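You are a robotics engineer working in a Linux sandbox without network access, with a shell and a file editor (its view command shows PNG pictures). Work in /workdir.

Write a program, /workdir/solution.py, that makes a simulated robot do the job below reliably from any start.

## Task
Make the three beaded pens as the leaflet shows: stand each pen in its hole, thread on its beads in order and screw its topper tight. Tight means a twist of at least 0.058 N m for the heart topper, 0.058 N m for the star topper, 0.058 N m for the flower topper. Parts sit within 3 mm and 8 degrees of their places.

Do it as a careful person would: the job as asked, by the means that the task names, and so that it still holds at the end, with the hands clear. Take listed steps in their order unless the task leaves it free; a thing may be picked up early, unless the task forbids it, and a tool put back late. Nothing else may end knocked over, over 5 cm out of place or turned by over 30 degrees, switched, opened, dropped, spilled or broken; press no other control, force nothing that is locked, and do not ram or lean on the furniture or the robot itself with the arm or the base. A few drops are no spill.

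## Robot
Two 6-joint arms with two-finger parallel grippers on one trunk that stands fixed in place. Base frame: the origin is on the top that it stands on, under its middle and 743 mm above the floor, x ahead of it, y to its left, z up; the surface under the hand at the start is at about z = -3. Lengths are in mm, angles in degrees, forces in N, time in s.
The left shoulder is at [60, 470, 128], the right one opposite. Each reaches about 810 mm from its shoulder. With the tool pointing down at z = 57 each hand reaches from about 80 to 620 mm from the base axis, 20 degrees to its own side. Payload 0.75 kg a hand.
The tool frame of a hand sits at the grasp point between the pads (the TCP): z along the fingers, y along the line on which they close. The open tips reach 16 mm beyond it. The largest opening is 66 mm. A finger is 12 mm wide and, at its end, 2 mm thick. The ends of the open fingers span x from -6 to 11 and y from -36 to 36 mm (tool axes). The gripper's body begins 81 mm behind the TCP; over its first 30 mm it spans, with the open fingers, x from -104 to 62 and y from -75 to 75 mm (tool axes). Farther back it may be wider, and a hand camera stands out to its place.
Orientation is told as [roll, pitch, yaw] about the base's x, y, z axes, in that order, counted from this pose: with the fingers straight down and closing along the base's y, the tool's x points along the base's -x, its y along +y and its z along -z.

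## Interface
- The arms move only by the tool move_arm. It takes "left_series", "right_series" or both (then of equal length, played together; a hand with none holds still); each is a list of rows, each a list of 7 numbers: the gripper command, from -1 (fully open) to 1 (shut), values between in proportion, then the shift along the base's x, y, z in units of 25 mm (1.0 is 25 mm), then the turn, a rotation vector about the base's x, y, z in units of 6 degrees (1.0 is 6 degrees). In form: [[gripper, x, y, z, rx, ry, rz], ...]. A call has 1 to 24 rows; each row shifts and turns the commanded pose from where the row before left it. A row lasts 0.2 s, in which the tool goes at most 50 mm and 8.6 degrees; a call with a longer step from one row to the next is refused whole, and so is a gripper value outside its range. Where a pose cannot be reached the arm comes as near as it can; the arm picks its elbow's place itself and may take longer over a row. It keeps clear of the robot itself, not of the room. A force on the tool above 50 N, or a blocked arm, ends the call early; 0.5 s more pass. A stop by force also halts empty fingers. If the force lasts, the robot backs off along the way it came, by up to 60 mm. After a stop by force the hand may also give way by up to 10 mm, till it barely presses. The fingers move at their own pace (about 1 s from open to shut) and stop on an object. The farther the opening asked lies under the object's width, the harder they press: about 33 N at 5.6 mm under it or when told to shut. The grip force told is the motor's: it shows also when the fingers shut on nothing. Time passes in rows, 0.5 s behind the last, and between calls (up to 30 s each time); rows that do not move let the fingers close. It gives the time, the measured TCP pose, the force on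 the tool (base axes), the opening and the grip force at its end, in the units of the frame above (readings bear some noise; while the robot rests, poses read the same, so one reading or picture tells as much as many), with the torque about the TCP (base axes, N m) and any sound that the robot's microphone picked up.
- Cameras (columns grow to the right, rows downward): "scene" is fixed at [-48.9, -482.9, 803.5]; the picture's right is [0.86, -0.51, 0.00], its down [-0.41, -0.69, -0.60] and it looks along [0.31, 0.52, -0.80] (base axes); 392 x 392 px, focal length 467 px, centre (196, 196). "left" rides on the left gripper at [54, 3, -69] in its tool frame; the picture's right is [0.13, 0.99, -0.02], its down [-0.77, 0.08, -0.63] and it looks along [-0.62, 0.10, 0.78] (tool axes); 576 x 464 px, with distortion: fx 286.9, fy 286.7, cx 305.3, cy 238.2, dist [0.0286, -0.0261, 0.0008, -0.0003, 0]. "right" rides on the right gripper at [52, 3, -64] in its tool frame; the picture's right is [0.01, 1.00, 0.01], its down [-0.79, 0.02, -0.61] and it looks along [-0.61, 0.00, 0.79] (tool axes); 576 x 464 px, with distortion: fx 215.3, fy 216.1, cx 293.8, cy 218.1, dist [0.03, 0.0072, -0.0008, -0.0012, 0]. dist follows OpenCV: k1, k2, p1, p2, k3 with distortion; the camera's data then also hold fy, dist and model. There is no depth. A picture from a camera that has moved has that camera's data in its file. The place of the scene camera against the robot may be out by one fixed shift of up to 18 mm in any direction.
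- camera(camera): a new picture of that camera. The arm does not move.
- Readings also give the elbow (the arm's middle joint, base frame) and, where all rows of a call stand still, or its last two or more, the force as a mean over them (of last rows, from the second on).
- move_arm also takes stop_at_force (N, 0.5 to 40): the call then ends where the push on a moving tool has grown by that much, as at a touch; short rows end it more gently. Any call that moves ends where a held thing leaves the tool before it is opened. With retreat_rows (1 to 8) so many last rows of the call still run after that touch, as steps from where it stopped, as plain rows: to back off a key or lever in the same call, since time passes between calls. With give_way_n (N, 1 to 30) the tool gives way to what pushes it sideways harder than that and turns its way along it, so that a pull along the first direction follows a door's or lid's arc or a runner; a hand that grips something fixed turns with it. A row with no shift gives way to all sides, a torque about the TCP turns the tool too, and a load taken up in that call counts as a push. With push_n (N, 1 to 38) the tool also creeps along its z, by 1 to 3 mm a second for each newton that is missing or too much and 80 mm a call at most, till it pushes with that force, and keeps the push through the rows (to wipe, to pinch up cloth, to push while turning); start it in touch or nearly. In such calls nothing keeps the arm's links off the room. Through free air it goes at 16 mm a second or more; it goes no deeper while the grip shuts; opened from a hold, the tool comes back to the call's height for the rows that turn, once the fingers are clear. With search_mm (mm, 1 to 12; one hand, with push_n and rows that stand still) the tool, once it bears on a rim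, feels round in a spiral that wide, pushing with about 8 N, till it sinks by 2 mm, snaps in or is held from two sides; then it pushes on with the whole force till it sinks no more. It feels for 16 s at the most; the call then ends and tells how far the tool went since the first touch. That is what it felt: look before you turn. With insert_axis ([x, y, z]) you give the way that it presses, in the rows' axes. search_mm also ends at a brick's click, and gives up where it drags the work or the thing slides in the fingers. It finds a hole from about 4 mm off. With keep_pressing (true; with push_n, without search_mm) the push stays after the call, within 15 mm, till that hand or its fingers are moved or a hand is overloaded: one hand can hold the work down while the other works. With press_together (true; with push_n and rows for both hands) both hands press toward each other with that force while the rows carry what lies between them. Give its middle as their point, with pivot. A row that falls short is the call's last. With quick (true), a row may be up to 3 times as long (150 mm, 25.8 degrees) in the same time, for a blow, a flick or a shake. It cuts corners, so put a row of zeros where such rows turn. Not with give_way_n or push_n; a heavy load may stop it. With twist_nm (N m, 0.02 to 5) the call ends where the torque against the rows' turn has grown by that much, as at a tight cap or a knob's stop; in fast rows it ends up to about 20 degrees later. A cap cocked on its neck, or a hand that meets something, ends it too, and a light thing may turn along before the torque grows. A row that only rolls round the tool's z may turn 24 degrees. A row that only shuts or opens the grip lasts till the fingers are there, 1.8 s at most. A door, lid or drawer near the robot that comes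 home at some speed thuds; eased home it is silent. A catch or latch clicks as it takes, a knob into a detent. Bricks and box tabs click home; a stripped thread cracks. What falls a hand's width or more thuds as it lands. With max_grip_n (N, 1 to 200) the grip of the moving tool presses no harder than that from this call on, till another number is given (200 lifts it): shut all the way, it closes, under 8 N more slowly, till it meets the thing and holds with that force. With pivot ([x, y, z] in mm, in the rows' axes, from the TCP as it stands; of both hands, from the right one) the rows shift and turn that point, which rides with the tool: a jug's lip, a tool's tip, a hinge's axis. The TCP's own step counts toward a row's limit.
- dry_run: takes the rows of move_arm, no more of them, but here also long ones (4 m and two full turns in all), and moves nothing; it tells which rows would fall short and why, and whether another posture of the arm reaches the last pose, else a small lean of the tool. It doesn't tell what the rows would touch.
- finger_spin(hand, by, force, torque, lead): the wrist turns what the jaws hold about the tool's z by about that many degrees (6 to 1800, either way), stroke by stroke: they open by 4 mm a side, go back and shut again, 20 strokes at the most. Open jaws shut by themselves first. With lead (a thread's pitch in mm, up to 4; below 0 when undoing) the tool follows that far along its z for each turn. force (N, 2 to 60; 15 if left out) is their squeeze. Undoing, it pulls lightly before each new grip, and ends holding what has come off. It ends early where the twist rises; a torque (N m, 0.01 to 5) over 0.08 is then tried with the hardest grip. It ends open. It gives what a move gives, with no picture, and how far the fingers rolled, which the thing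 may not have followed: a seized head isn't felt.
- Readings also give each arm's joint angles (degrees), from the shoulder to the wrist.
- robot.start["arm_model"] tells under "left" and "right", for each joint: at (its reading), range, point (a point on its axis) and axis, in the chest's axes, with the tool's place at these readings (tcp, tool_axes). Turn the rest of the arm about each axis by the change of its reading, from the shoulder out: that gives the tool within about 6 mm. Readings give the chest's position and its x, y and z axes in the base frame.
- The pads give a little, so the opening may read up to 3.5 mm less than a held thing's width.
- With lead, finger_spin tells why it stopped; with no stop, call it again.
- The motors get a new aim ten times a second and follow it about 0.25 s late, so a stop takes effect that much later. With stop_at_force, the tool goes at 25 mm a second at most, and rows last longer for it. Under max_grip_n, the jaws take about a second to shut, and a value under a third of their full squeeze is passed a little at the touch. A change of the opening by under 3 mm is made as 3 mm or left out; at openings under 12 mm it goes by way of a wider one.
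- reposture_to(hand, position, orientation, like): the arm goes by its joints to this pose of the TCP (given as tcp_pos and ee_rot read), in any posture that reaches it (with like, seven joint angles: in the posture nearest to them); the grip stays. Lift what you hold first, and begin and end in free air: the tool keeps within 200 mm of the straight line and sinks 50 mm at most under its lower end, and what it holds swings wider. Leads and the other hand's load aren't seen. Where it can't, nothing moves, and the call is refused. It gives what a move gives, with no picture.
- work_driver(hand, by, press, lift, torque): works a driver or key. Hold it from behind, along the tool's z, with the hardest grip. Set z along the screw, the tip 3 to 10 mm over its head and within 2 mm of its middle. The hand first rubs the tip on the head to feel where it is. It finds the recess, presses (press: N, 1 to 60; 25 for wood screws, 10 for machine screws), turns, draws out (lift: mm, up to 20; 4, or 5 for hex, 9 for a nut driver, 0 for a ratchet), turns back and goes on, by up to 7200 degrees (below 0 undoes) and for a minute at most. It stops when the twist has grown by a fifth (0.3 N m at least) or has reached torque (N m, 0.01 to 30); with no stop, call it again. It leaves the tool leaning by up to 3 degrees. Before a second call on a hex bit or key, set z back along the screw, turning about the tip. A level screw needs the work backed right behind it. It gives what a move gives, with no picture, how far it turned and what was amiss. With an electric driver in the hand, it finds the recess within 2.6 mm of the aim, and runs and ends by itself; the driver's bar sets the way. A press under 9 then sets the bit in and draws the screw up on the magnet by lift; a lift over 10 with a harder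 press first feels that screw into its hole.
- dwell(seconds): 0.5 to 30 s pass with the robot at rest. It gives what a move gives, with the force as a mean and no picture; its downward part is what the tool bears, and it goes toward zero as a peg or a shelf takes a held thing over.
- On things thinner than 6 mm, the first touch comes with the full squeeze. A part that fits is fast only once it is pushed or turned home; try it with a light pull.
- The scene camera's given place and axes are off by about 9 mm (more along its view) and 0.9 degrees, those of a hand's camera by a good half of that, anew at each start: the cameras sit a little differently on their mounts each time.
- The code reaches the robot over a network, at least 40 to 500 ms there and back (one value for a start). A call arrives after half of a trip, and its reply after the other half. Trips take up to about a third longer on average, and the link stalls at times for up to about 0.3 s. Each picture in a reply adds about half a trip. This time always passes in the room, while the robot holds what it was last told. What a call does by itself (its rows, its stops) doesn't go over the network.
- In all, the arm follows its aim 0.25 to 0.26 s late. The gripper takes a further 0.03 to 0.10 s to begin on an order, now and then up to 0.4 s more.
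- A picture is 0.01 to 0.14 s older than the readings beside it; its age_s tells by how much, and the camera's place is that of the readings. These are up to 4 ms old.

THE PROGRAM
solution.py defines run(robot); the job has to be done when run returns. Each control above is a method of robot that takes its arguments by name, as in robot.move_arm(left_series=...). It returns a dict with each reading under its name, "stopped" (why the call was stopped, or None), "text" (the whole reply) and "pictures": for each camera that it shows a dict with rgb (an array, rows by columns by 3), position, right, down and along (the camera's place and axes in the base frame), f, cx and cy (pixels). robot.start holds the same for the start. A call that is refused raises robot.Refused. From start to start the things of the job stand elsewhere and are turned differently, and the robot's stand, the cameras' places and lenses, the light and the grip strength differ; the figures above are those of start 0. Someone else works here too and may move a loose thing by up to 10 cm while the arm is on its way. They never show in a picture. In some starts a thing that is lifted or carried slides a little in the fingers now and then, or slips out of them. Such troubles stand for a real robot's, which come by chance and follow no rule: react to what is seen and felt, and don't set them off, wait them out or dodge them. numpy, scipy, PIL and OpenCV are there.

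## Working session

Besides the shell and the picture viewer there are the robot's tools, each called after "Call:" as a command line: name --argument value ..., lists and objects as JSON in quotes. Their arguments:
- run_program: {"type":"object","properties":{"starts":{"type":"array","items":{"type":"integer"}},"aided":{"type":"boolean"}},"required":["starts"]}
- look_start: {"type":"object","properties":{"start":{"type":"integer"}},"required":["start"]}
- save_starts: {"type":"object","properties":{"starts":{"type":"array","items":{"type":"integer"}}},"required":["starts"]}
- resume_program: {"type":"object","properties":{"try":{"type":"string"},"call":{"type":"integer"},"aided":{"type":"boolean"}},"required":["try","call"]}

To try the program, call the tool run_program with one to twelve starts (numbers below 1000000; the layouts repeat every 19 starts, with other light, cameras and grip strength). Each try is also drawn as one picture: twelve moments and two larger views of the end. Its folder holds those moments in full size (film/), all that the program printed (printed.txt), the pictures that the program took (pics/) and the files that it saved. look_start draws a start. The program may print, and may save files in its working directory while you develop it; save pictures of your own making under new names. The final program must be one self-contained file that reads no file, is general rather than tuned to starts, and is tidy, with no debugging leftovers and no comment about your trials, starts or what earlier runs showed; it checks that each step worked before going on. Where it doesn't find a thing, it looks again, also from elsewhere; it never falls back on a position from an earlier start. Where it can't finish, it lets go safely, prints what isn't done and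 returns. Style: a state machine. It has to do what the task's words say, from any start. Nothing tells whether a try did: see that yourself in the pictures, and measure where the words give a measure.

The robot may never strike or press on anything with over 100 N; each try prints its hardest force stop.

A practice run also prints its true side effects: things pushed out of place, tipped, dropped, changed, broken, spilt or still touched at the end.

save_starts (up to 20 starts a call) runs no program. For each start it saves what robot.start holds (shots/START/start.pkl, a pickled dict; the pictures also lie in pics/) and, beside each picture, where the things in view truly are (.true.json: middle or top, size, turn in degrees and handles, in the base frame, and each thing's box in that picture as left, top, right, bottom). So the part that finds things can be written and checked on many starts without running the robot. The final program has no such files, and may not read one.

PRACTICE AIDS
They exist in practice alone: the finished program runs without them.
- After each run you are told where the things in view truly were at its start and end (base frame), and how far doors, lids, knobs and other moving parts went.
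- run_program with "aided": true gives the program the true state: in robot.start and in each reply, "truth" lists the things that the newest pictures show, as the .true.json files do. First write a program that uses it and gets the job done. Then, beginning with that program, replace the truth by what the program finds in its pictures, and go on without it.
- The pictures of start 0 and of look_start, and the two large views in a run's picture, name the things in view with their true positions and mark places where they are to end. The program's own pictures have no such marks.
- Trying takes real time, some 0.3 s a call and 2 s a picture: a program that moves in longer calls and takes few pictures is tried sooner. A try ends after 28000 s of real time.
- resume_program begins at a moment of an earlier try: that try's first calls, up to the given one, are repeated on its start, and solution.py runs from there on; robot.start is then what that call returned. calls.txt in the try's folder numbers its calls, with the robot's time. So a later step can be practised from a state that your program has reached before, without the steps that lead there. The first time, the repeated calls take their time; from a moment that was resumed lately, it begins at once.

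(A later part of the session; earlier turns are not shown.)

```bash
cd /workdir && cat src/75_hands.py; cat src/55_chart.py
```

```text
# --------------------------------------------------------------------------- handling parts

TRIAL_LIFT = 14.0
USUAL_FRICTION = 8.0    # N that a rising hand reads with nothing to lift


def checked_from_above(scene, arm, part):
    """Refits a part to the picture of the hand that is about to grip it; it must not have moved."""
    view = scene.look(arm).amended(balls=scene.part_balls([part]))
    outline = part.outline(part.frame, view, [part.body])
    if view.sees(outline.points[outline.seen]).mean() > 0.4:
        def slid(values):
            return shifted(turned(part.frame, about(2, values[2]), part.middle), [*values[:2], 0])

        fit = Fit([view], lambda values, view: part.outline(slid(values), view), [0.7, 0.7, 0.04], (5, 3, 1.5))
        frame = slid(fit.values)
        if norm(fit.values[:2]) > 3 or fit.share * part.match(frame, [view]) < 0.12 and part.traced(frame, view) < 0.65:
            raise Setback(f"the {part} is no longer where it was")
        part.frame = frame


def trial_lift(arm, tool):
    """Raises the hand a little over a pose and tells with what force it then pulls, friction included."""
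    arm.slide(shifted(tool, TRIAL_LIFT * EZ), 4)
    return -arm.read("force")[2]


def rock(scene, arm, part, tool, hinge, lift):
    """Turns the hand to and fro about what it holds, as far as there is room, pulling as if to raise it by lift."""
    room, hand, held = scene.room([part]), hand_balls(arm.opening), part.balls(inverse(tool) @ part.frame)
    for most in (26, -26, 0):
        tilts = turn(np.outer(np.linspace(most, 0, 7) * DEG, hinge))
        tools = shifted(turned(tool, tilts, apply(tool, PINCH)), lift * EZ)
        hand_gaps, part_gaps = (room.clearance(moved_balls(tools, balls)) for balls in (hand[hand[:, 2] < -10], held))
        fine = np.isfinite(arm.solve(tools)[:, 0]) & (hand_gaps > 3) & (part_gaps > part_gaps[-1] - 3)
        arm.slide(tools[fine.argmax() if fine.any() else -1], 20)


def work_free(scene, arm, part, tool, idle_pull):
    """Lifts a part a little and tells whether it came at once.

    If it is caught, the hand twists till the pads sit well and then rocks it loose.
    """
    side = unit(across(tool[:3, 1], EZ))
    for rocked, hinge in enumerate([EZ] + [np.cross(side, EZ), side] * 3):
        if trial_lift(arm, tool) < idle_pull + 6 and arm.miss(tool) > 7:
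            return not rocked
        rock(scene, arm, part, tool, hinge, TRIAL_LIFT * bool(rocked))
    arm.slide(tool, 4)
    raise Setback(f"the {part} does not come free")


def pick_up(scene, part, grasp):
    """Takes a part and lifts it. Tells whether it can be trusted to sit in the fingers as planned."""
    arm = grasp.arm
    scene.park(scene.other(arm))
    arm.open(grasp.opening)
    scene.go(arm, arm.solve(shifted(grasp.tool, HOVER * EZ)))
    before = part.frame
    checked_from_above(scene, arm, part)
    frame = part.frame @ inverse(before) @ grasp.frame
    tool = shifted(grasp.tool, part.middle - part.at(part.MIDDLE, before))
    arm.way_out = HOVER * EZ
    arm.slide(shifted(tool, TRIAL_LIFT * EZ))
    idle_pull = max(trial_lift(arm, shifted(tool, TRIAL_LIFT * EZ)), USUAL_FRICTION)
    arm.settle(tool, 1.1)
    if arm.miss(tool) > 3:
        raise Setback(f"the fingers do not get down to the {part}")
    if not arm.shut_on(grasp.width, part.GRIP):
        raise Setback(f"the fingers have missed the {part}")
    hold, arm.held_width = inverse(arm.tool) @ frame, arm.opening
    pinched = apply(hold @ inverse(grasp.hold), PINCH)
    as_planned = work_free(scene, arm, part, tool, idle_pull)
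    arm.load, arm.hold, arm.way_out = part, part.squared(shifted(hold, -EY * pinched[1])), None
    arm.slide(shifted(grasp.tool, HOVER * EZ))
    arm.check_load()
    return as_planned


def put_down(scene, arm, frame):
    tool = frame @ inverse(arm.hold)
    tool = shifted(tool, EZ * max(0.5 - scene.ground().clearance(moved_balls(tool, hand_balls(arm.opening))), 0))
    scene.go(arm, arm.solve(shifted(tool, HOVER * EZ)))
    arm.way_out = HOVER * EZ
    arm.slide(tool, 4)
    arm.check_load()
    arm.load.frame, arm.load = frame, None
    arm.withdraw()


def present_grasp(arm):
    return Grasp(arm, arm.tool @ arm.hold, arm.hold, arm.opening, arm.opening, 0.0)


class Fitting:
    """Brings the part in one hand onto its seat while the other hand's camera looks on."""

    START, GATE = 14.0, 2.5     # heights over the seat at which the part is lined up and at which its aim is checked

    def __init__(self, scene, arm, seat):
        self.scene, self.arm, self.part, self.seat, self.watcher = scene, arm, arm.load, seat, None
        self.first_hold, self.bias = arm.hold, np.zeros(3)

    def run(self, tool):
        arm, part = self.arm, self.part
        self.scene.park(self.scene.other(arm))
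        self.scene.go(arm, arm.solve(shifted(tool, 20 * EZ)))
        self.place_watcher(tool)
        self.gauge()
        arm.way_out = (part.PUSHED + self.START) * EZ
        biases = itertools.cycle(np.r_[[np.zeros(3)], 1.2 * ring(3)])
        for _ in range(7):
            arm.slide(self.lined_up(-self.START, True))
            arm.settle(self.lined_up(-self.GATE))
            if self.gauge()[1] > 1.1 or self.slant() > part.SLANT:
                continue
            self.push()
            depth, aside = self.gauge()
            if depth > part.ENOUGH and aside < part.PLAY:
                return arm.slide(arm.tool)
            arm.slide(shifted(arm.tool, (max(depth, 0) + self.START) * EZ))
            self.bias = next(biases)
        raise Setback(f"the {part} does not go onto its seat")

    def push(self):
        """Leads the part onto its seat, but no farther once the hand is held up."""
        for goal in [self.lined_up(depth) for depth in (*self.part.HALTS, self.part.PUSHED)]:
            self.arm.slide(goal, 2)
            if (self.arm.tool - goal)[:3, 3] @ self.seat.axis > 3.5:
                return

    def place_watcher(self, tool):
        arm, part, seat = self.arm, self.part, self.seat
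        entry = part.at(part.ENTRY, arm.tool @ arm.hold)
        own_side = unit(across(apply(arm.tool, arm.eye[:3, 3]) - entry, EZ))
        deep = shifted(tool, -part.PUSHED * EZ)
        swept = arm_balls(arm, arm.solve(np.array([deep, drawn_back(deep)])), hand_balls(arm.opening + RELEASE))
        self.watcher = self.scene.turn_to(
            [self.scene.other(arm)], entry + np.outer(part.WATCHED, EZ),
            lambda toward: rising(part.WATCHED_FROM)(toward) + 8 * (unit(across(toward, EZ)) @ own_side) ** 4,
            without=[seat], more=swept + [0, 0, 0, 8])

    def doubt(self, frames):
        """What speaks against frames of the part: it seldom slides far, and never into a pad."""
        slip = (inverse(self.arm.tool) @ frames @ inverse(self.first_hold) @ [*PINCH, 1])[..., :3] - PINCH
        return 0.008 * norm(slip) + 0.1 * np.maximum(np.abs(slip[..., 1]) - 1, 0)

    def sight_part(self):
        """Refits the part to new pictures from both hands, which are returned in agreement with each other."""
        arm, part = self.arm, self.part
        arm.check_load()
        views = [self.scene.look(each) for each in (arm, self.watcher) if each]
        part.frame = arm.tool @ self.first_hold
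        frame, score = part.refound(views, part.SPREAD / 4, arm.tool @ slipped(self.first_hold), self.doubt)
        if score < part.STAYED:
            raise Setback(f"the {part} is not to be seen in the fingers")
        if norm(part.at(part.ENTRY, frame) - part.at(part.ENTRY)) > 1.5:
            part.frame, self.first_hold = frame, inverse(arm.tool) @ frame

        def outline(values, view):
            return part.outline(part.nudged(part.frame, values), view).shifted(values[6:] * (view.arm is not arm))

        values = Fit(views, outline, [*part.SPREAD / 5, 0.4, 0.4, 0.4], (4, 2.5, 1.5)).values
        part.frame = part.nudged(part.frame, values)
        arm.hold = inverse(arm.tool) @ part.frame
        return [view.amended(-values[6:] * (view.arm is not arm)) for view in views]

    def gauge(self):
        """Refits part and seat to new pictures. Returns how deep the part is on the seat and how far off its line."""
        part, seat = self.part, self.seat
        views = self.sight_part()
        seat.track([view.amended(balls=[part.balls(), *self.scene.part_balls([seat, *seat.beads])]) for view in views])
        entry = part.at(part.ENTRY) - seat.at(seat.MOUTH) - self.bias
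        return -entry @ seat.axis, norm(across(entry, seat.axis))

    def slant(self):
        return angle_between(self.arm.tool[:3, :3] @ self.arm.hold[:3, 2], self.seat.axis)

    def lined_up(self, depth, upright=False):
        """The tool's pose with the part at a depth on the seat's line, turned along that line if upright."""
        part, seat = self.part, self.seat
        axes = (self.arm.tool @ self.arm.hold)[:3, :3]
        if upright and self.slant() > 15 * DEG:
            raise Setback(f"the {part} has turned in the fingers")
        if upright and self.slant() > part.SLANT / 3:
            axes = swing(axes[:, 2], seat.axis) @ axes
        entry = seat.at(seat.MOUTH) + self.bias - depth * seat.axis
        return pose(axes, entry - axes[:, 2] * part.ENTRY * part.scale) @ inverse(self.arm.hold)


def slipped(hold):
    """The ways in which a part may sit after it has slid between the pads."""
    x, z, angles = np.array(list(itertools.product(np.arange(-6, 7, 3), np.arange(-6, 7, 3), np.arange(-24, 25, 4)))).T
    return pose(about(1, angles * DEG), PINCH + np.c_[x, 0 * x, z]) @ shifted(hold, -PINCH)


class Turning:
    """One hand over a topper, turning it by its faces."""

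    OPENING, STROKE = 44.0, np.pi
    TIGHT = 0.1             # N m over the wrist's own friction: well above what is asked
    CLUTCH = (17, 25, 200)  # the holding hand's grips in N, tried in turn; the barrel slips in them before the thread suffers

    def __init__(self, scene, arm, topper):
        self.arm, self.topper, self.sign = arm, topper, arm.links.signs[5]
        arm.open(self.OPENING)
        scene.go(arm, arm.eased(self.posture(), 0.8 * HOVER * EZ))
        checked_from_above(scene, arm, topper)
        self.q = self.posture()
        arm.way_out = 0.8 * HOVER * EZ
        arm.settle(arm.forward(self.q))
        if arm.miss(arm.forward(self.q)) > 3:
            raise Setback(f"the fingers do not get down round the {topper}")

    def posture(self):
        q = Planner.over(self.arm, self.topper)
        if q is None:
            raise Setback(f"the {self.arm.side} arm cannot reach over the {self.topper}")
        return q

    def room_ahead(self):
        """How far the wrist can still roll clockwise."""
        return self.arm.links.high[5] - 5 * DEG - self.sign * (self.q - self.arm.offsets)[5]

    def roll(self, angle, press=0.0):
        """Rolls the wrist clockwise, leaning on the topper as if to push it down by press, and tells the twist."""
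        arm = self.arm
        lean = np.nan_to_num(arm.solve(arm.forward(self.q) @ pose(place=press * EZ), 0) - self.q)
        shares = np.linspace(0, 1, int(abs(angle) / (8 * DEG)) + 2)
        arm.follow(self.q + lean + np.outer(shares, self.sign * angle * ROLL))
        self.q = self.q + self.sign * angle * ROLL
        return arm.twist

    def grip(self):
        if not self.arm.shut_on(2 * self.topper.LYING * self.topper.scale):
            raise Setback(f"the fingers have missed the {self.topper}")

    def regrip(self):
        self.arm.open(self.OPENING)
        self.roll(-self.STROKE)
        self.grip()

    def tighten(self, holder, pen):
        """Turns stroke by stroke till the twist shows that the topper is tight."""
        if self.room_ahead() < self.STROKE:
            self.grip()
            self.roll(self.room_ahead(), 1.0)
            self.arm.open(self.OPENING)
            self.roll(-self.STROKE)
        friction = np.mean([self.roll(self.STROKE / 10) for _ in range(10)])
        twists = []
        for force, strokes in zip(self.CLUTCH, (15, 3, 3)):
            if not holder.shut_on(2 * pen.RADIUS * pen.scale, force):
                raise Setback(f"the fingers have lost the {pen}")
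            for _ in range(strokes):
                self.regrip()
                for _ in range(5):
                    twists.append(self.roll(self.STROKE / 5, 1.0) - friction)
                    if len(twists) > 3 and np.median(twists[-4:]) > self.TIGHT:
                        return np.median(twists[-4:])
        raise Setback(f"the {self.topper} does not get tight")

    def face(self, front):
        """Turns the topper, and its pen with it, till its faces look to the front."""
        angle = off_front(self.arm.tool[:3, 1], front)
        if abs(self.q[5] - self.arm.offsets[5] + self.sign * angle) > self.arm.links.high[5] - 5 * DEG:
            angle -= np.copysign(np.pi, angle)
        self.roll(angle)


def off_front(normal, front):
    """The least clockwise turn, seen from above, that lays a face's normal along the line of front."""
    return (np.arctan2(np.cross(front, normal)[2], front @ normal) + np.pi / 2) % np.pi - np.pi / 2


# --------------------------------------------------------------------------- finding parts

def clutter(kit, views):
    """Balls round the bulky things beside the board: whatever hides the table from every side."""
    cells = np.stack(np.meshgrid(np.arange(160, 560, 20), np.arange(-760, 761, 20),
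                                 kit.table + np.arange(10, 131, 20), indexing="ij"), -1)
    looks, free = np.zeros((2,) + cells.shape[:3])
    for view in views:
        pixels = view.project(cells)
        colours, table = view.colours(pixels), view.arm.table_colour
        seen = view.shows(pixels) & (norm(cells - view.place) < 650)
        looks += seen
        free += seen & (angle_between(colours, table) < 3.5 * DEG) & (norm(colours) > 0.6 * norm(table))
    solid = (looks > 0) & (free < 0.1 * looks) & (np.abs(kit.local(cells)[..., 1]) > BOARD_HALF[1] + 15)
    solid = np.logical_and.accumulate(ndimage.binary_opening(solid, np.ones((3, 3, 1))), 2)
    shell = cells[solid & ~ndimage.binary_erosion(solid)]
    return np.c_[shell, np.full(len(shell), 16.0)]


def standing_out(view, pixels, window):
    """Colours on a grid of pixels, and how much each differs from those round it."""
    colours = view.colours(pixels)
    ground = cv2.medianBlur((colours / view.arm.gains).round().astype(np.uint8), window) * view.arm.gains
    return colours, ground, contrast(colours, ground)


class Chart:
    """A map of the paints that stand out just above the work surface in some views."""

    CELL = 3.0

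    def __init__(self, kit, views=()):
        x, y = np.meshgrid(np.arange(-120, 660, self.CELL), np.arange(-660, 660, self.CELL), indexing="ij")
        self.spots = np.stack([x, y, 0 * x], -1)
        self.spots[..., 2] = kit.floor(self.spots)
        self.paints, self.weight = np.zeros(x.shape + (len(PAINTS),), np.float32), np.zeros(x.shape, np.float32)
        self.views, self.given_up, self.ruled_out = [], np.zeros(x.shape, bool), np.zeros(x.shape, bool)
        for view in views:
            self.add(view)

    def add(self, view):
        self.views.append(view)
        points = self.spots + 9 * EZ
        away, pixels = points - view.place, view.project(points)
        seen = (norm(away) < 520) & (-unit(away)[..., 2] > 0.42) & view.shows(pixels)
        seen[seen] = ~view.hiding.hides(view.place, points[seen])
        if seen.any():
            colours, ground, difference = (field[seen] for field in standing_out(view, pixels, 23))
            suits = view.likeness(colours[:, None], np.arange(len(PAINTS)))
            suits *= ramp(difference, 0.07, 0.08)[:, None]
            suits[:, PAINT["white"]] *= colours.min(-1) > 0.9 * ground.min(-1)
            weight = np.minimum(view.grain(points[seen]) ** -2.0, 3) * unit(away[seen])[:, 2] ** 2 * view.arm.clarity ** 2
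            self.paints[seen] += suits * weight[:, None]
            self.weight[seen] += weight

    def peaks(self, part):
        """The spots at which a part's paint shows, the clearest first."""
        share = self.paints[..., PAINT[part.colour]] / np.maximum(self.weight, 1e-3)
        near, wide = (ndimage.gaussian_filter(share, k * part.BULK / self.CELL) for k in (0.5, 2))
        blob = near - 0.8 * wide
        found = (blob == ndimage.maximum_filter(blob, 7)) & (blob > 0.05) & ~self.ruled_out
        return self.spots[found][np.argsort(-blob[found])]

    def find(self, part, room, least=None):
        """The frame of a part that lies outside all things of a room and scores at least so much, or None."""
        spots = self.peaks(part)
        best, best_score = None, least or part.LIKELY
        spots = spots[room.free(spots + 9 * EZ) > 3]
        for guesses in itertools.chain(map(part.resting, spots[:14]), map(part.propped, spots[:4])):
            frame, score = part.found(guesses, self.views)
            if score > best_score and room.free(part.at(part.MIDDLE, frame)) > 3:
                best, best_score = frame, score
            if best_score > part.LIKELY + 0.15:
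                break
        return best

    def rule_out(self, point):
        self.ruled_out |= norm(self.spots[..., :2] - point[:2]) < 20

    def blank(self, near, room):
        """The nearest free spot that no view has shown yet, or None; each is offered once."""
        blank = ndimage.binary_erosion((self.weight < 0.05) & ~self.given_up, np.ones((4, 4)))
        spots = self.spots[::3, ::3][blank[::3, ::3]]
        spots = spots[np.argsort(norm(spots - near))]
        for some in np.array_split(spots, len(spots) // 500 + 1):
            for spot in some[room.free(some + 9 * EZ) > 8][:1]:
                self.given_up |= norm(self.spots - spot) < 40
                return spot
        return None
```

```bash
cd /workdir && cat src/80_job.py; cat exp/dbg.py
```

```text
# --------------------------------------------------------------------------- the job

# Where the left hand looks round from: x, y, z and heading, pitch and lean in degrees. The right hand mirrors it.
LOOKOUTS = np.array([
    (250, 350, 250, 0, -10, 0), (390, 330, 280, 0, -3, 0), (400, 170, 285, 0, -5, -15), (370, 30, 265, 0, -3, -30),
    (290, 40, 200, 0, 15, -20), (290, 70, 200, -20, 50, 0), (260, 150, 200, -40, 20, 0), (200, 60, 210, 0, -15, -10),
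    (150, 220, 210, 10, -18, 0), (250, 200, 130, -50, 0, 0), (310, 200, 150, -90, 10, 0), (300, 100, 150, -70, 35, 0),
    (330, 50, 140, -5, 30, -10), (290, 100, 150, 25, 10, -15), (280, 250, 170, -30, 30, 20)], float)


class State(Enum):
    SURVEY = auto()         # calibrate the arms, find the stand and the leaflet
    READ = auto()           # read the colours off the leaflet
    INVENTORY = auto()      # find the parts
    CHOOSE = auto()         # pick the next step
    LOCATE = auto()         # look closely at the part
    SEEK = auto()           # search for a part that is not where it was
    TAKE = auto()
    SET_DOWN = auto()       # lay the part where it can be taken better
    FIT = auto()
    CHECK = auto()          # see that the part sits in its place
    TIGHTEN = auto()
    FACE = auto()           # see that the topper looks to the front
    RECOVER = auto()        # get the hands clear after a setback
    REVIEW = auto()         # find the stand anew
    FINISH = auto()
    DONE = auto()


class Build:
    """One pen in the making."""

    KINDS = (Pen, Bead, Bead, Bead, Topper)
    PATIENCE = 14       # setbacks in one step after which the pen is left as it is

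    def __init__(self, hole, colours):
        self.hole, self.colours, self.parts = hole, colours, []
        self.tight = self.facing = False
        self.setbacks = 0

    @property
    def pen(self):
        return self.parts[0]

    @property
    def seat(self):
        return self.pen if self.parts else self.hole

    @property
    def complete(self):
        return len(self.parts) == len(self.KINDS)

    def needs(self, part):
        level = len(self.parts)
        return not part.fitted_in and isinstance(part, self.KINDS[level]) and part.colour == self.colours[level]

    def add(self, part):
        part.fitted_in = self.seat
        self.parts.append(part)
        self.pen.beads = self.parts[1:4]
        self.pen.put(self.pen.frame)

    def left_to_do(self):
        names = [str(kind(colour, 1.0)) for kind, colour in zip(self.KINDS, self.colours)]
        return ([f"fit the {name}" for name in names[len(self.parts):]] + [f"tighten the {names[-1]}"] * (not self.tight)
                + [f"turn the {names[-1]} to the front"] * (not self.facing))


class Job:
    """The state machine. Each state is the method of its name, which returns the next state."""

    def __init__(self, robot):
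        self.body = Body(robot)
        self.arms = self.body.arms
        self.calibration = Calibration(self.arms)
        self.scene = self.planner = None
        self.builds, self.build, self.part = [], None, None
        self.tried_tools, self.taken_with = [], None    # the tool's poses in failed grasps and in the last good one
        self.detours = self.surveys = 0
        self.unchecked = self.stand_in_doubt = False

    def run(self, state=State.SURVEY):
        while state is not State.DONE:
            try:
                state = getattr(self, state.name.lower())()
            except (Setback, ValueError, cv2.error) as setback:
                print(f"{state.name.lower()}: {setback}")
                self.stand_in_doubt = isinstance(setback, SeatLost) and state is not State.REVIEW
                state = self.after_setback()

    def after_setback(self):
        if not self.build:
            return State.SURVEY if self.surveys < 3 else State.FINISH
        self.build.setbacks += 1
        self.scene.shun_last_views()
        return State.RECOVER if self.build.setbacks < Build.PATIENCE + 6 else State.FINISH

    @property
    def carrier(self):
        return next((arm for arm in self.arms if arm.load), None)

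    def survey(self):
        elsewhere = self.surveys * np.array([-20, 25, 25, 0, 8, 0])
        self.surveys += 1
        for arm in self.arms:
            arm.set_aim(arm.rest)
        for arm in self.arms:
            for lookout in (LOOKOUTS + elsewhere) * np.resize([1, arm.outward], 6):
                q = arm.solve(pose(tool_axes(*lookout[3:] * DEG), lookout[:3]))
                if np.isfinite(q).all():
                    arm.move([q])
                    self.calibration.add(arm.look())
            arm.move([arm.rest])
        self.calibration.solve()
        views = self.calibration.views
        kit = Kit(views)
        levelling = kit.level()
        for arm in self.arms:
            arm.base = levelling @ arm.base
        for view in views:
            view.locate()
            view.hiding = Room(boxes=[kit.stand_box(-1.5)])
        for arm in self.arms:
            kit.tune_colours(arm, views)
        self.scene = Scene(self.arms, kit, Leaflet(apply(levelling, self.calibration.points), kit), clutter(kit, views))
        self.planner = Planner(self.scene)
        return State.READ

    def read(self):
        scene, leaflet = self.scene, self.scene.leaflet
        recipe = leaflet.read(self.calibration.views)
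        if not recipe:
            points = apply(leaflet.frame, np.c_[leaflet.FINISHED[:, 2], np.full(3, 15)])
            closer = scene.two_views(points, wish=lambda toward: 5 * angle_between(toward, leaflet.frame[:3, 2]))
            recipe = leaflet.read(self.calibration.views + closer, 24 * DEG)
        if not recipe:
            raise Setback("the leaflet's colours are not clear")
        self.builds = [Build(Hole(scene.kit, index), colours) for index, colours in enumerate(recipe)]
        return State.INVENTORY

    def inventory(self):
        scene, kit = self.scene, self.scene.kit
        chart = Chart(kit, self.calibration.views)
        for kind, colours in ((Pen, PEN_COLOURS), (Bead, BEAD_COLOURS), (Topper, TOPPER_COLOURS)):
            for part in [kind(colour, kit.scale) for colour in colours]:
                part.frame, part.last_seen = scene.find(part, chart), kit.frame[:3, 3]
                scene.parts.append(part)
                if kind is Pen and part.frame is not None and part.middle[2] > kit.board + 10:
                    scene.balls.append(part.cradle_balls())
        return State.CHOOSE

    def choose(self):
        """Takes the leaflet's steps in their order, each for all three pens; a loose topper is tightened at once."""
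        builds = [build for build in self.builds[::-1] if build.left_to_do() and build.setbacks < Build.PATIENCE]
        if not builds:
            return State.FINISH
        self.unchecked = False
        build = self.build = min(builds, key=lambda build: (build.tight or not build.complete, len(build.parts)))
        if build.complete:
            self.part = build.parts[-1]
            return State.FACE if build.tight else State.TIGHTEN
        spares = sorted(filter(build.needs, self.scene.parts),
                        key=lambda part: np.inf if part.frame is None else norm(part.middle - build.hole.middle))
        self.part = spares[build.setbacks // 5 % len(spares)]
        return State.SEEK if self.part.frame is None else State.LOCATE

    def locate(self):
        part = self.part
        if len(self.tried_tools) > 3:
            part.mistaken.append(part.middle)
        if len(self.tried_tools) > 3 or not self.scene.examine(part):
            part.lose()
            self.tried_tools = []
            raise Setback(f"the {part} has to be looked for anew")
        return State.TAKE

    def seek(self):
        scene, part = self.scene, self.part
        chart = Chart(scene.kit)
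        for point in part.mistaken:
            chart.rule_out(point)
        spot = np.append(part.last_seen[:2], scene.kit.floor(part.last_seen))
        while spot is not None and len(chart.views) < 40:
            arm = scene.turn_to(self.arms, spot[None] + 10 * EZ, rising(65), (260, 210, 320))
            if arm:
                chart.add(scene.look(arm))
                glimpse = scene.find(part, chart, part.STAYED)
                if glimpse is not None:
                    point = part.at(part.MIDDLE, glimpse)
                    views = scene.two_views(point[None])
                    part.frame = scene.find(part, Chart(scene.kit, views), part.POSSIBLE)
                    if part.frame is not None and scene.examine(part, views):
                        return State.TAKE
                    part.frame = None
                    chart.rule_out(point)
            spot = chart.blank(part.last_seen, scene.room())
        self.build.setbacks += 4
        self.unchecked, part.mistaken = True, []
        raise Setback(f"the {part} is nowhere to be seen")

    def take(self):
        part, seat, planner = self.part, self.build.seat, self.planner
        grasp, cost = planner.direct(part, seat, self.tried_tools)
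        then = State.FIT
        if cost > 6 + 3 * (self.detours + len(self.tried_tools)):
            other = planner.detour(part, seat, [planner.grasps(arm, part, self.tried_tools) for arm in self.arms])[0]
            grasp, then = (other, State.SET_DOWN) if other else (grasp, then)
        if not grasp:
            raise Setback(f"no hand can get at the {part}")
        self.tried_tools.append(grasp.tool)
        as_planned = pick_up(self.scene, part, grasp)
        self.tried_tools, self.taken_with = [], grasp.tool
        return then if as_planned else State.SET_DOWN

    def set_down(self):
        scene, arm, part = self.scene, self.carrier, self.part
        self.detours += 1
        self.build.setbacks += 1
        scene.park(scene.other(arm))
        part.frame = self.taken_with @ arm.hold
        frame = self.planner.detour(part, self.build.seat, [[present_grasp(arm)]])[1]
        put_down(scene, arm, part.frame if frame is None else frame)
        return State.CHOOSE

    def fit(self):
        arm, seat = self.carrier, self.build.seat
        tool = self.planner.placing(self.part, seat, [present_grasp(arm)])[1]
        if tool is None:
            return State.SET_DOWN
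        Fitting(self.scene, arm, seat).run(tool)
        self.unchecked, arm.load, arm.way_out = True, None, -BACK_OFF * arm.tool[:3, 2]
        arm.withdraw()
        return State.CHECK

    def seen_on_seat(self):
        """Looks at the pen in the making, in doubt also from a third side. Tells whether the part at hand is on it."""
        scene, part = self.scene, self.part
        part.frame = part.seated(self.build.seat)[0]
        points = part.middle + np.outer([-20, 0, 20], EZ)
        options = {"wish": rising(28), "without": [part, *self.build.parts]}
        views = scene.two_views(points, **options)
        return self.shown_on_seat(views) or self.shown_on_seat([views[1], scene.new_view(points, views, **options)])

    def shown_on_seat(self, views):
        """Refits the stand, the pen in the making and the part at hand to some views."""
        scene, build, part, seat = self.scene, self.build, self.part, self.build.seat
        for thing, own in ((build.hole, []), (seat, build.parts[:4]))[:1 + bool(build.parts)]:
            thing.track([view.amended(balls=scene.part_balls(own)) for view in views])
        views = [view.amended(balls=scene.part_balls([part, seat])) for view in views]
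        frame, score = part.refound(views, part.SPREAD / 2, part.seated(seat))
        if score < part.POSSIBLE or norm(across(part.at(part.MIDDLE, frame) - seat.at(seat.MOUTH), seat.axis)) > 6:
            return False
        part.frame = frame
        return True

    def check(self):
        build, part = self.build, self.part
        if not self.seen_on_seat():
            part.lose()
            self.unchecked = False
            raise Setback(f"the {part} is not in its place")
        build.add(part)
        if not build.complete:
            build.setbacks = 0
        self.detours, self.scene.shunned_eyes = 0, []
        return State.CHOOSE

    def tighten(self):
        scene, build, pen, topper = self.scene, self.build, self.build.pen, self.part
        turner, tool = self.planner.screwing(pen, topper)
        holder = scene.other(turner)
        scene.park(turner)
        holder.open(BARREL_OPENING)
        scene.go(holder, holder.solve(drawn_back(tool)))
        holder.way_out = -BACK_OFF * tool[:3, 2]
        holder.slide(tool, 4)
        if not holder.shut_on(2 * pen.RADIUS * pen.scale, Turning.CLUTCH[0]):
            raise Setback(f"the fingers have missed the {pen}")
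        if not self.seen_on_seat():
            build.parts.pop().lose()
            raise Setback(f"the {topper} has come off")
        turning = Turning(scene, turner, topper)
        twist = turning.tighten(holder, pen)
        print(f"the {topper} is tight at {twist:.2f} N m")
        build.tight, build.setbacks = True, 0
        holder.withdraw()
        turning.face(scene.kit.frame[:3, 0])
        turner.withdraw()
        scene.park(turner)
        scene.park(holder)
        return State.CHOOSE

    def face(self):
        scene, build, topper = self.scene, self.build, self.part
        if not self.seen_on_seat():
            raise Setback(f"the {topper} is not in its place")
        build.facing = abs(off_front(topper.frame[:3, 1], scene.kit.frame[:3, 0])) < 4 * DEG
        if not build.facing:
            build.setbacks += 3
            for arm in self.planner.turners(topper)[:1]:
                scene.park(scene.other(arm))
                turning = Turning(scene, arm, topper)
                turning.grip()
                turning.face(scene.kit.frame[:3, 0])
                arm.withdraw()
        return State.CHOOSE

    def recover(self):
        arm, build, part = self.carrier, self.build, self.part
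        if arm and not arm.has_load():
            arm.load, part.frame = None, arm.tool @ arm.hold
            part.lose()
            self.unchecked = norm(across(part.last_seen - build.hole.middle, EZ)) < 20
        for arm in sorted(self.arms, key=lambda arm: -arm.tool[2, 3]):
            arm.withdraw()
        if self.stand_in_doubt:
            return State.REVIEW
        if self.carrier:
            return State.FIT if build.setbacks % 3 and build.setbacks < Build.PATIENCE else State.SET_DOWN
        return State.CHECK if self.unchecked and build.setbacks < Build.PATIENCE else State.CHOOSE

    def review(self):
        scene, stand = self.scene, self.builds[1].hole
        fitted, before = [part for build in self.builds for part in build.parts], stand.frame
        if self.carrier:
            scene.park(self.carrier)
        views = scene.two_views(stand.middle + 100 * ring(6), wish=rising(60), distances=(290, 250, 340), without=fitted)
        stand.track(views, stand.carried_off(views))
        for part in fitted:
            part.frame = stand.frame @ inverse(before) @ part.frame
        self.stand_in_doubt = False
        return State.RECOVER

    def put_back(self, arm):
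        if arm.load:
            put_down(self.scene, arm, self.taken_with @ arm.hold)

    def finish(self):
        steps = [Arm.withdraw, self.put_back, Arm.let_go, self.scene.park] if self.scene else []
        for step, arm in itertools.product(steps, self.arms):
            try:
                step(arm)
            except Setback as setback:
                print(f"finish: {setback}")
        left = [task for build in self.builds for task in build.left_to_do()] if self.builds else ["all three pens"]
        print(f"not done: {', '.join(left)}" if left else "all three pens are done")
        return State.DONE


def run(robot):
    Job(robot).run()

# ======================= development only
import json,resource,pickle,time,os,sys,traceback,builtins
np.set_printoptions(suppress=True,linewidth=200,precision=1)
G=globals()
class D: maps={}; n=0; t=0; truth=[]; pics={}; d=None; job=None; f=None; robot=None; cpu=0
def log(*a): builtins.print('%4d %6.0f'%(D.n,D.t),*a,file=D.f,flush=True)
def print(*a):
    D.f.write("\n"*("tight" in a[0]))
    log('PRINT',*a)
    if 'done' in a[0]: builtins.print(a[0][:150])
class Tap:
    def __init__(s,r): s.r=r; s.start=r.start; s.Refused=r.Refused; s.take(r.start)
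    def take(s,rep):
        D.t=rep.get('t',D.t)
        if rep.get('truth'): D.truth=rep['truth']
        for t in rep.get('truth') or []:
            if t['name']=='pen stand':
                D.stand=t; c=np.r_[t['centre'],t['yaw']]
                if norm(c-getattr(D,'sc',c))>1.9: log('  STAND',c-D.sc); D.sc=c
                D.sc=getattr(D,'sc',c)
        for h,p in (rep.get('pictures') or {}).items():
            p['rgb']=np.ascontiguousarray(p['rgb'],np.uint8); D.pics[hash(p['rgb'][::37,::41].tobytes())]=os.path.abspath('pics/%03d_%s.png'%(D.n,h))
    def __getattr__(s,n):
        def f(**kw):
            rep=getattr(s.r,n)(**kw); D.n+=1; s.take(rep)
            ex={k:v for k,v in rep.items() if k[:4] not in('left','righ','ches','t','text','pict','trut','scen') and k!='stops so far' and v}
            if ex: log('  reply',n,ex)
            return rep
        return f
class Pk(pickle.Pickler):
    def persistent_id(s,o):
        if isinstance(o,type) and G.get(o.__name__) is o and o.__module__==Job.__module__: return ('g',o.__name__)
        if isinstance(o,Tap): return ('robot',0)
        if isinstance(o,cv2.SIFT): return ('sift',0)
        if isinstance(o,np.ndarray) and o.ndim==3 and o.dtype==np.uint8: return ('pic',D.pics.get(hash(o[::37,::41].tobytes())))
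        if isinstance(o,np.ndarray) and o.shape==(464,576): return ('none',0)
        if isinstance(o,Calibration) and D.job.build: return ('none',0)
class Un(pickle.Unpickler):
    def persistent_load(s,p):
        k,v=p
        if k=='pic':
            if not v: return None
            r=os.path.dirname(os.path.dirname(v))
            if r not in D.maps:
                C=[int(l.split()[0]) for l in open(r+'/calls.txt') if 'camera' in l]; P=sorted((p for p in os.listdir(r+'/pics') if p.endswith('png') and int(p.split('_')[0])),key=lambda p:int(p.split('_')[0]))
                D.maps[r]=dict(zip(C[::-1],P[::-1]))
            im=cv2.imread(r+'/pics/'+D.maps[r].get(int(os.path.basename(v).split('_')[0]),'x'))
            if im is None: return None
            im=im[:,:,::-1].copy(); D.pics[hash(im[::37,::41].tobytes())]=v; return im
        return G[v] if k=='g' else D.robot if k=='robot' else None
def _ss(a,d):
    a.__dict__.update(d); a.palette=np.r_[a.palette,np.array(list(PAINTS.values()),np.float32)[len(a.palette):]]
Arm.__setstate__=_ss; Scene.last_eyes=[]; Scene.shunned_eyes=[]
def dump(name,o):
    os.makedirs('dump',exist_ok=True)
    with open('dump/%04d_%s.pkl'%(D.n,name),'wb') as f: Pk(f).dump(o)
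def load(f): return Un(open(f,'rb')).load()
def vs(part,frame=None):
    frame=part.frame if frame is None else frame
    if frame is None or isinstance(part,Hole): return ''
    c=part.at({'Pen':71.15,'Bead':0}.get(type(part).__name__,16.5 if part.colour=='red' else 17.9),frame)
    o='%s tilt %.0f'%(c,angle_between(frame[:3,2],EZ)/DEG)
    T=[t for t in D.truth if t['name']==str(part)]
    if T and D.d is not None:
        t=min(T,key=lambda t:norm(t['centre']+D.d-c)); o+=' | err %s tilt %s'%(c-t['centre']-D.d,t['tilt'])
    return o
def wrap(owner,name,after=None,before=None):
    f=G[name] if owner is None else getattr(owner,name)
    def g(*a,**k):
        if before: before(*a,**k)
        r=f(*a,**k)
        if after: after(r,*a,**k)
        return r
    G.__setitem__(name,g) if owner is None else setattr(owner,name,g)
def instrument():
    for st in State:
        if st is State.DONE: continue
        def mk(st,f):
            def g(job):
                if job.scene and D.d is None and hasattr(D,'stand'):
                    k=job.scene.kit; t=D.stand; D.d=k.frame[:3,3]-[*t['centre'][:2],(t['centre'][2]+21*k.scale+sum(t['foot_top_z'])+42*k.scale)/3]
                if st.name not in('SURVEY','CHOOSE'):
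                    dump('S_'+st.name,(job,D.d)); log(st.name,job.part or '','cpu %.0f mem %d'%(time.process_time(),resource.getrusage(0).ru_maxrss/1e3))
                try: return f(job)
                except Setback: raise
                except Exception: log(traceback.format_exc()); raise
            return g
        setattr(Job,st.name.lower(),mk(st,getattr(Job,st.name.lower())))
    def refound(r,part,views,spread,guesses=None,doubt=None):
        dump('refound_%s'%str(part).replace(' ','_'),(part,views,spread,guesses,r)); log('    refound',part,'%.2f'%r[1],vs(part,r[0]))
    wrap(Part,'refound',refound)
    wrap(None,'checked_from_above',lambda r,sc,a,p:log('  above',vs(p)))
    wrap(None,'pick_up',lambda r,sc,p,g:log('  held',g.arm.opening,'exp %.1f'%g.width),lambda sc,p,g:log('  grasp',g.arm.side,'cost %.1f'%g.cost,'z',g.tool[:3,2],'y',g.tool[:3,1],'open %.0f'%g.opening,vs(p)))
    wrap(None,'trial_lift',lambda r,a,t:log('  lift %.1f by %.1f'%(r,a.miss(t))))
    wrap(Fitting,'gauge',lambda r,f:log('  gauge depth %.1f aside %.1f slant %.1f'%(*r,f.slant()/DEG),f.watcher and f.watcher.side,vs(f.part)))
    wrap(Arm,'follow',lambda r,a,path:(D.jf.write(json.dumps([D.n,a.side,len(path),a.way_out is not None]+[np.round(np.degrees(x),3).tolist() for x in(path[0],path[-1],np.zeros(6),a.heading*DEG,a.joints)])+'\n'),D.jf.flush()))
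    wrap(Arm,'settle',lambda r,a,g,*k:log('  settled',a.tool[:3,3]-g[:3,3]))
    wrap(Arm,'shut_on',lambda r,a,w,*k:r or log('  shut',a.opening,'exp %.1f'%w))
    wrap(Turning,'roll',lambda r,t,ang,press=0:ang>0 and (D.f.write(' %d'%round(100*r))),None)
    wrap(Turning,'regrip',lambda r,t:D.f.write(' |'))
def run(robot):
    D.f=open('log.txt','w'); D.jf=open('joints.txt','w'); instrument()
    if RESUME:
        D.n=int(os.path.basename(RESUME)[:4]); D.robot=Tap(robot); D.job,D.d=load(RESUME)
        if 'left_tcp_pos' in robot.start: D.job.body.reading=robot.start
        D.job.run(State[RESUME.split('_S_')[1][:-4]])
    else:
        D.robot=Tap(robot); D.job=Job(D.robot); D.job.run()
def _scs(s,d):
    s.__dict__.update(d)
    if 'pins' not in d: s.pins=s.balls.pop(2)
Scene.__setstate__=_scs
```

```bash
cd /workdir && ls runs/045_start100; sed -n '660,695p' runs/045_start100/calls.txt | cut -c1-260; grep -n '^\[66[5-6]\|^\[68[0-1]\|^\[69[0-3]\|^\[70[0-3]' runs/045_start100/joints.txt | cut -c1-300; cat exp/r100.py
```

```text
calls.txt
dump
film
film.png
joints.txt
log.txt
pics
printed.txt
solution.py
660 1393.0 s move_arm
661 1394.0 s reposture_to
662 1394.3 s camera
663 1397.5 s move_arm
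664 1397.8 s camera
665 1400.3 s move_arm
666 1401.3 s move_arm
667 1403.0 s move_arm
668 1404.0 s move_arm
669 1405.4 s reposture_to
670 1405.7 s camera
671 1410.5 s move_arm
672 1410.8 s camera
673 1413.5 s move_arm
674 1414.9 s reposture_to
675 1415.2 s camera
676 1420.5 s move_arm
677 1425.2 s move_arm
678 1430.0 s move_arm
679 1434.8 s move_arm
680 1438.1 s move_arm
681 1441.4 s move_arm
682 1447.0 s move_arm
683 1452.1 s move_arm
684 1457.3 s move_arm
685 1462.5 s move_arm
686 1467.0 s move_arm
687 1468.3 s reposture_to
688 1468.5 s camera
689 1473.1 s move_arm
690 1473.3 s camera
691 1478.4 s move_arm
692 1482.8 s move_arm
693 1483.8 s move_arm
694 1489.6 s move_arm
695 1492.6 s move_arm
3:[666, "left", 44, false, [122.502, -16.148, 139.283, 12.949, 77.424, -152.597], [171.578, -20.487, 143.002, -15.167, 77.089, 147.672], [0.0, 0.0, 0.0, 0.0, 0.0, 0.0], [1.0, -1.0, 1.0, -1.0, -1.0, 1.0], [130.16, -16.823, 139.825, 8.565, 77.134, -105.216]]
7:[680, "left", 100, false, [85.961, -3.982, 144.065, 29.135, 79.384, -156.009], [-151.774, 10.198, 139.775, -27.235, 86.413, 164.873], [0.0, 0.0, 0.0, 0.0, 0.0, 0.0], [-1.0, 1.0, 1.0, 1.0, -1.0, 1.0], [-151.437, 0.571, 134.021, -29.245, 99.736, 157.907]]
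8:[681, "left", 11, false, [-151.437, 0.571, 134.021, -29.245, 99.736, 157.907], [-159.375, -16.474, 141.808, -22.138, 84.476, 148.841], [0.0, 0.0, 0.0, 0.0, 0.0, 0.0], [-1.0, -1.0, 1.0, 1.0, -1.0, -1.0], [-158.904, -20.135, 131.75, -23.635, 96.442, 143.782]]
11:[693, "left", 61, false, [79.706, 10.069, 139.925, 29.744, 85.478, -163.398], [165.075, 7.257, 128.876, -8.956, 78.966, 169.714], [0.0, 0.0, 0.0, 0.0, 0.0, 0.0], [0.745, 1.0, 1.0, -1.0, -1.0, 1.0], [142.421, 2.476, 129.392, 1.266, 88.006, 81.411]]
14:[703, "left", 89, false, [71.628, -22.085, 140.723, 23.432, 89.751, -144.085], [-135.9, -6.245, 137.748, -22.533, 92.09, 157.511], [0.0, 0.0, 0.0, 0.0, 0.0, 0.0], [-1.0, 1.0, 1.0, 1.0, -1.0, 1.0], [-136.153, -8.432, 135.55, -23.015, 96.191, 155.641]]
def run(robot):
    D.f=open('log.txt','w'); D.jf=open('joints.txt','w'); instrument()
    D.n=659; D.robot=Tap(robot); D.job,D.d=load(RESUME); job=D.job; job.body.reading=robot.start
    for a in job.arms: a.aim,a.aim_known,a.grip=a.read_pose(),False,-1.0
    job.part.frame=None; job.part.last_seen=np.array([-50,380,5.])
    wrap(Scene,'go',None,lambda s,a,g:log('  go',a.side,a.forward(g)[:3,3],np.degrees(g)))
    job.run(State.SEEK)
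```

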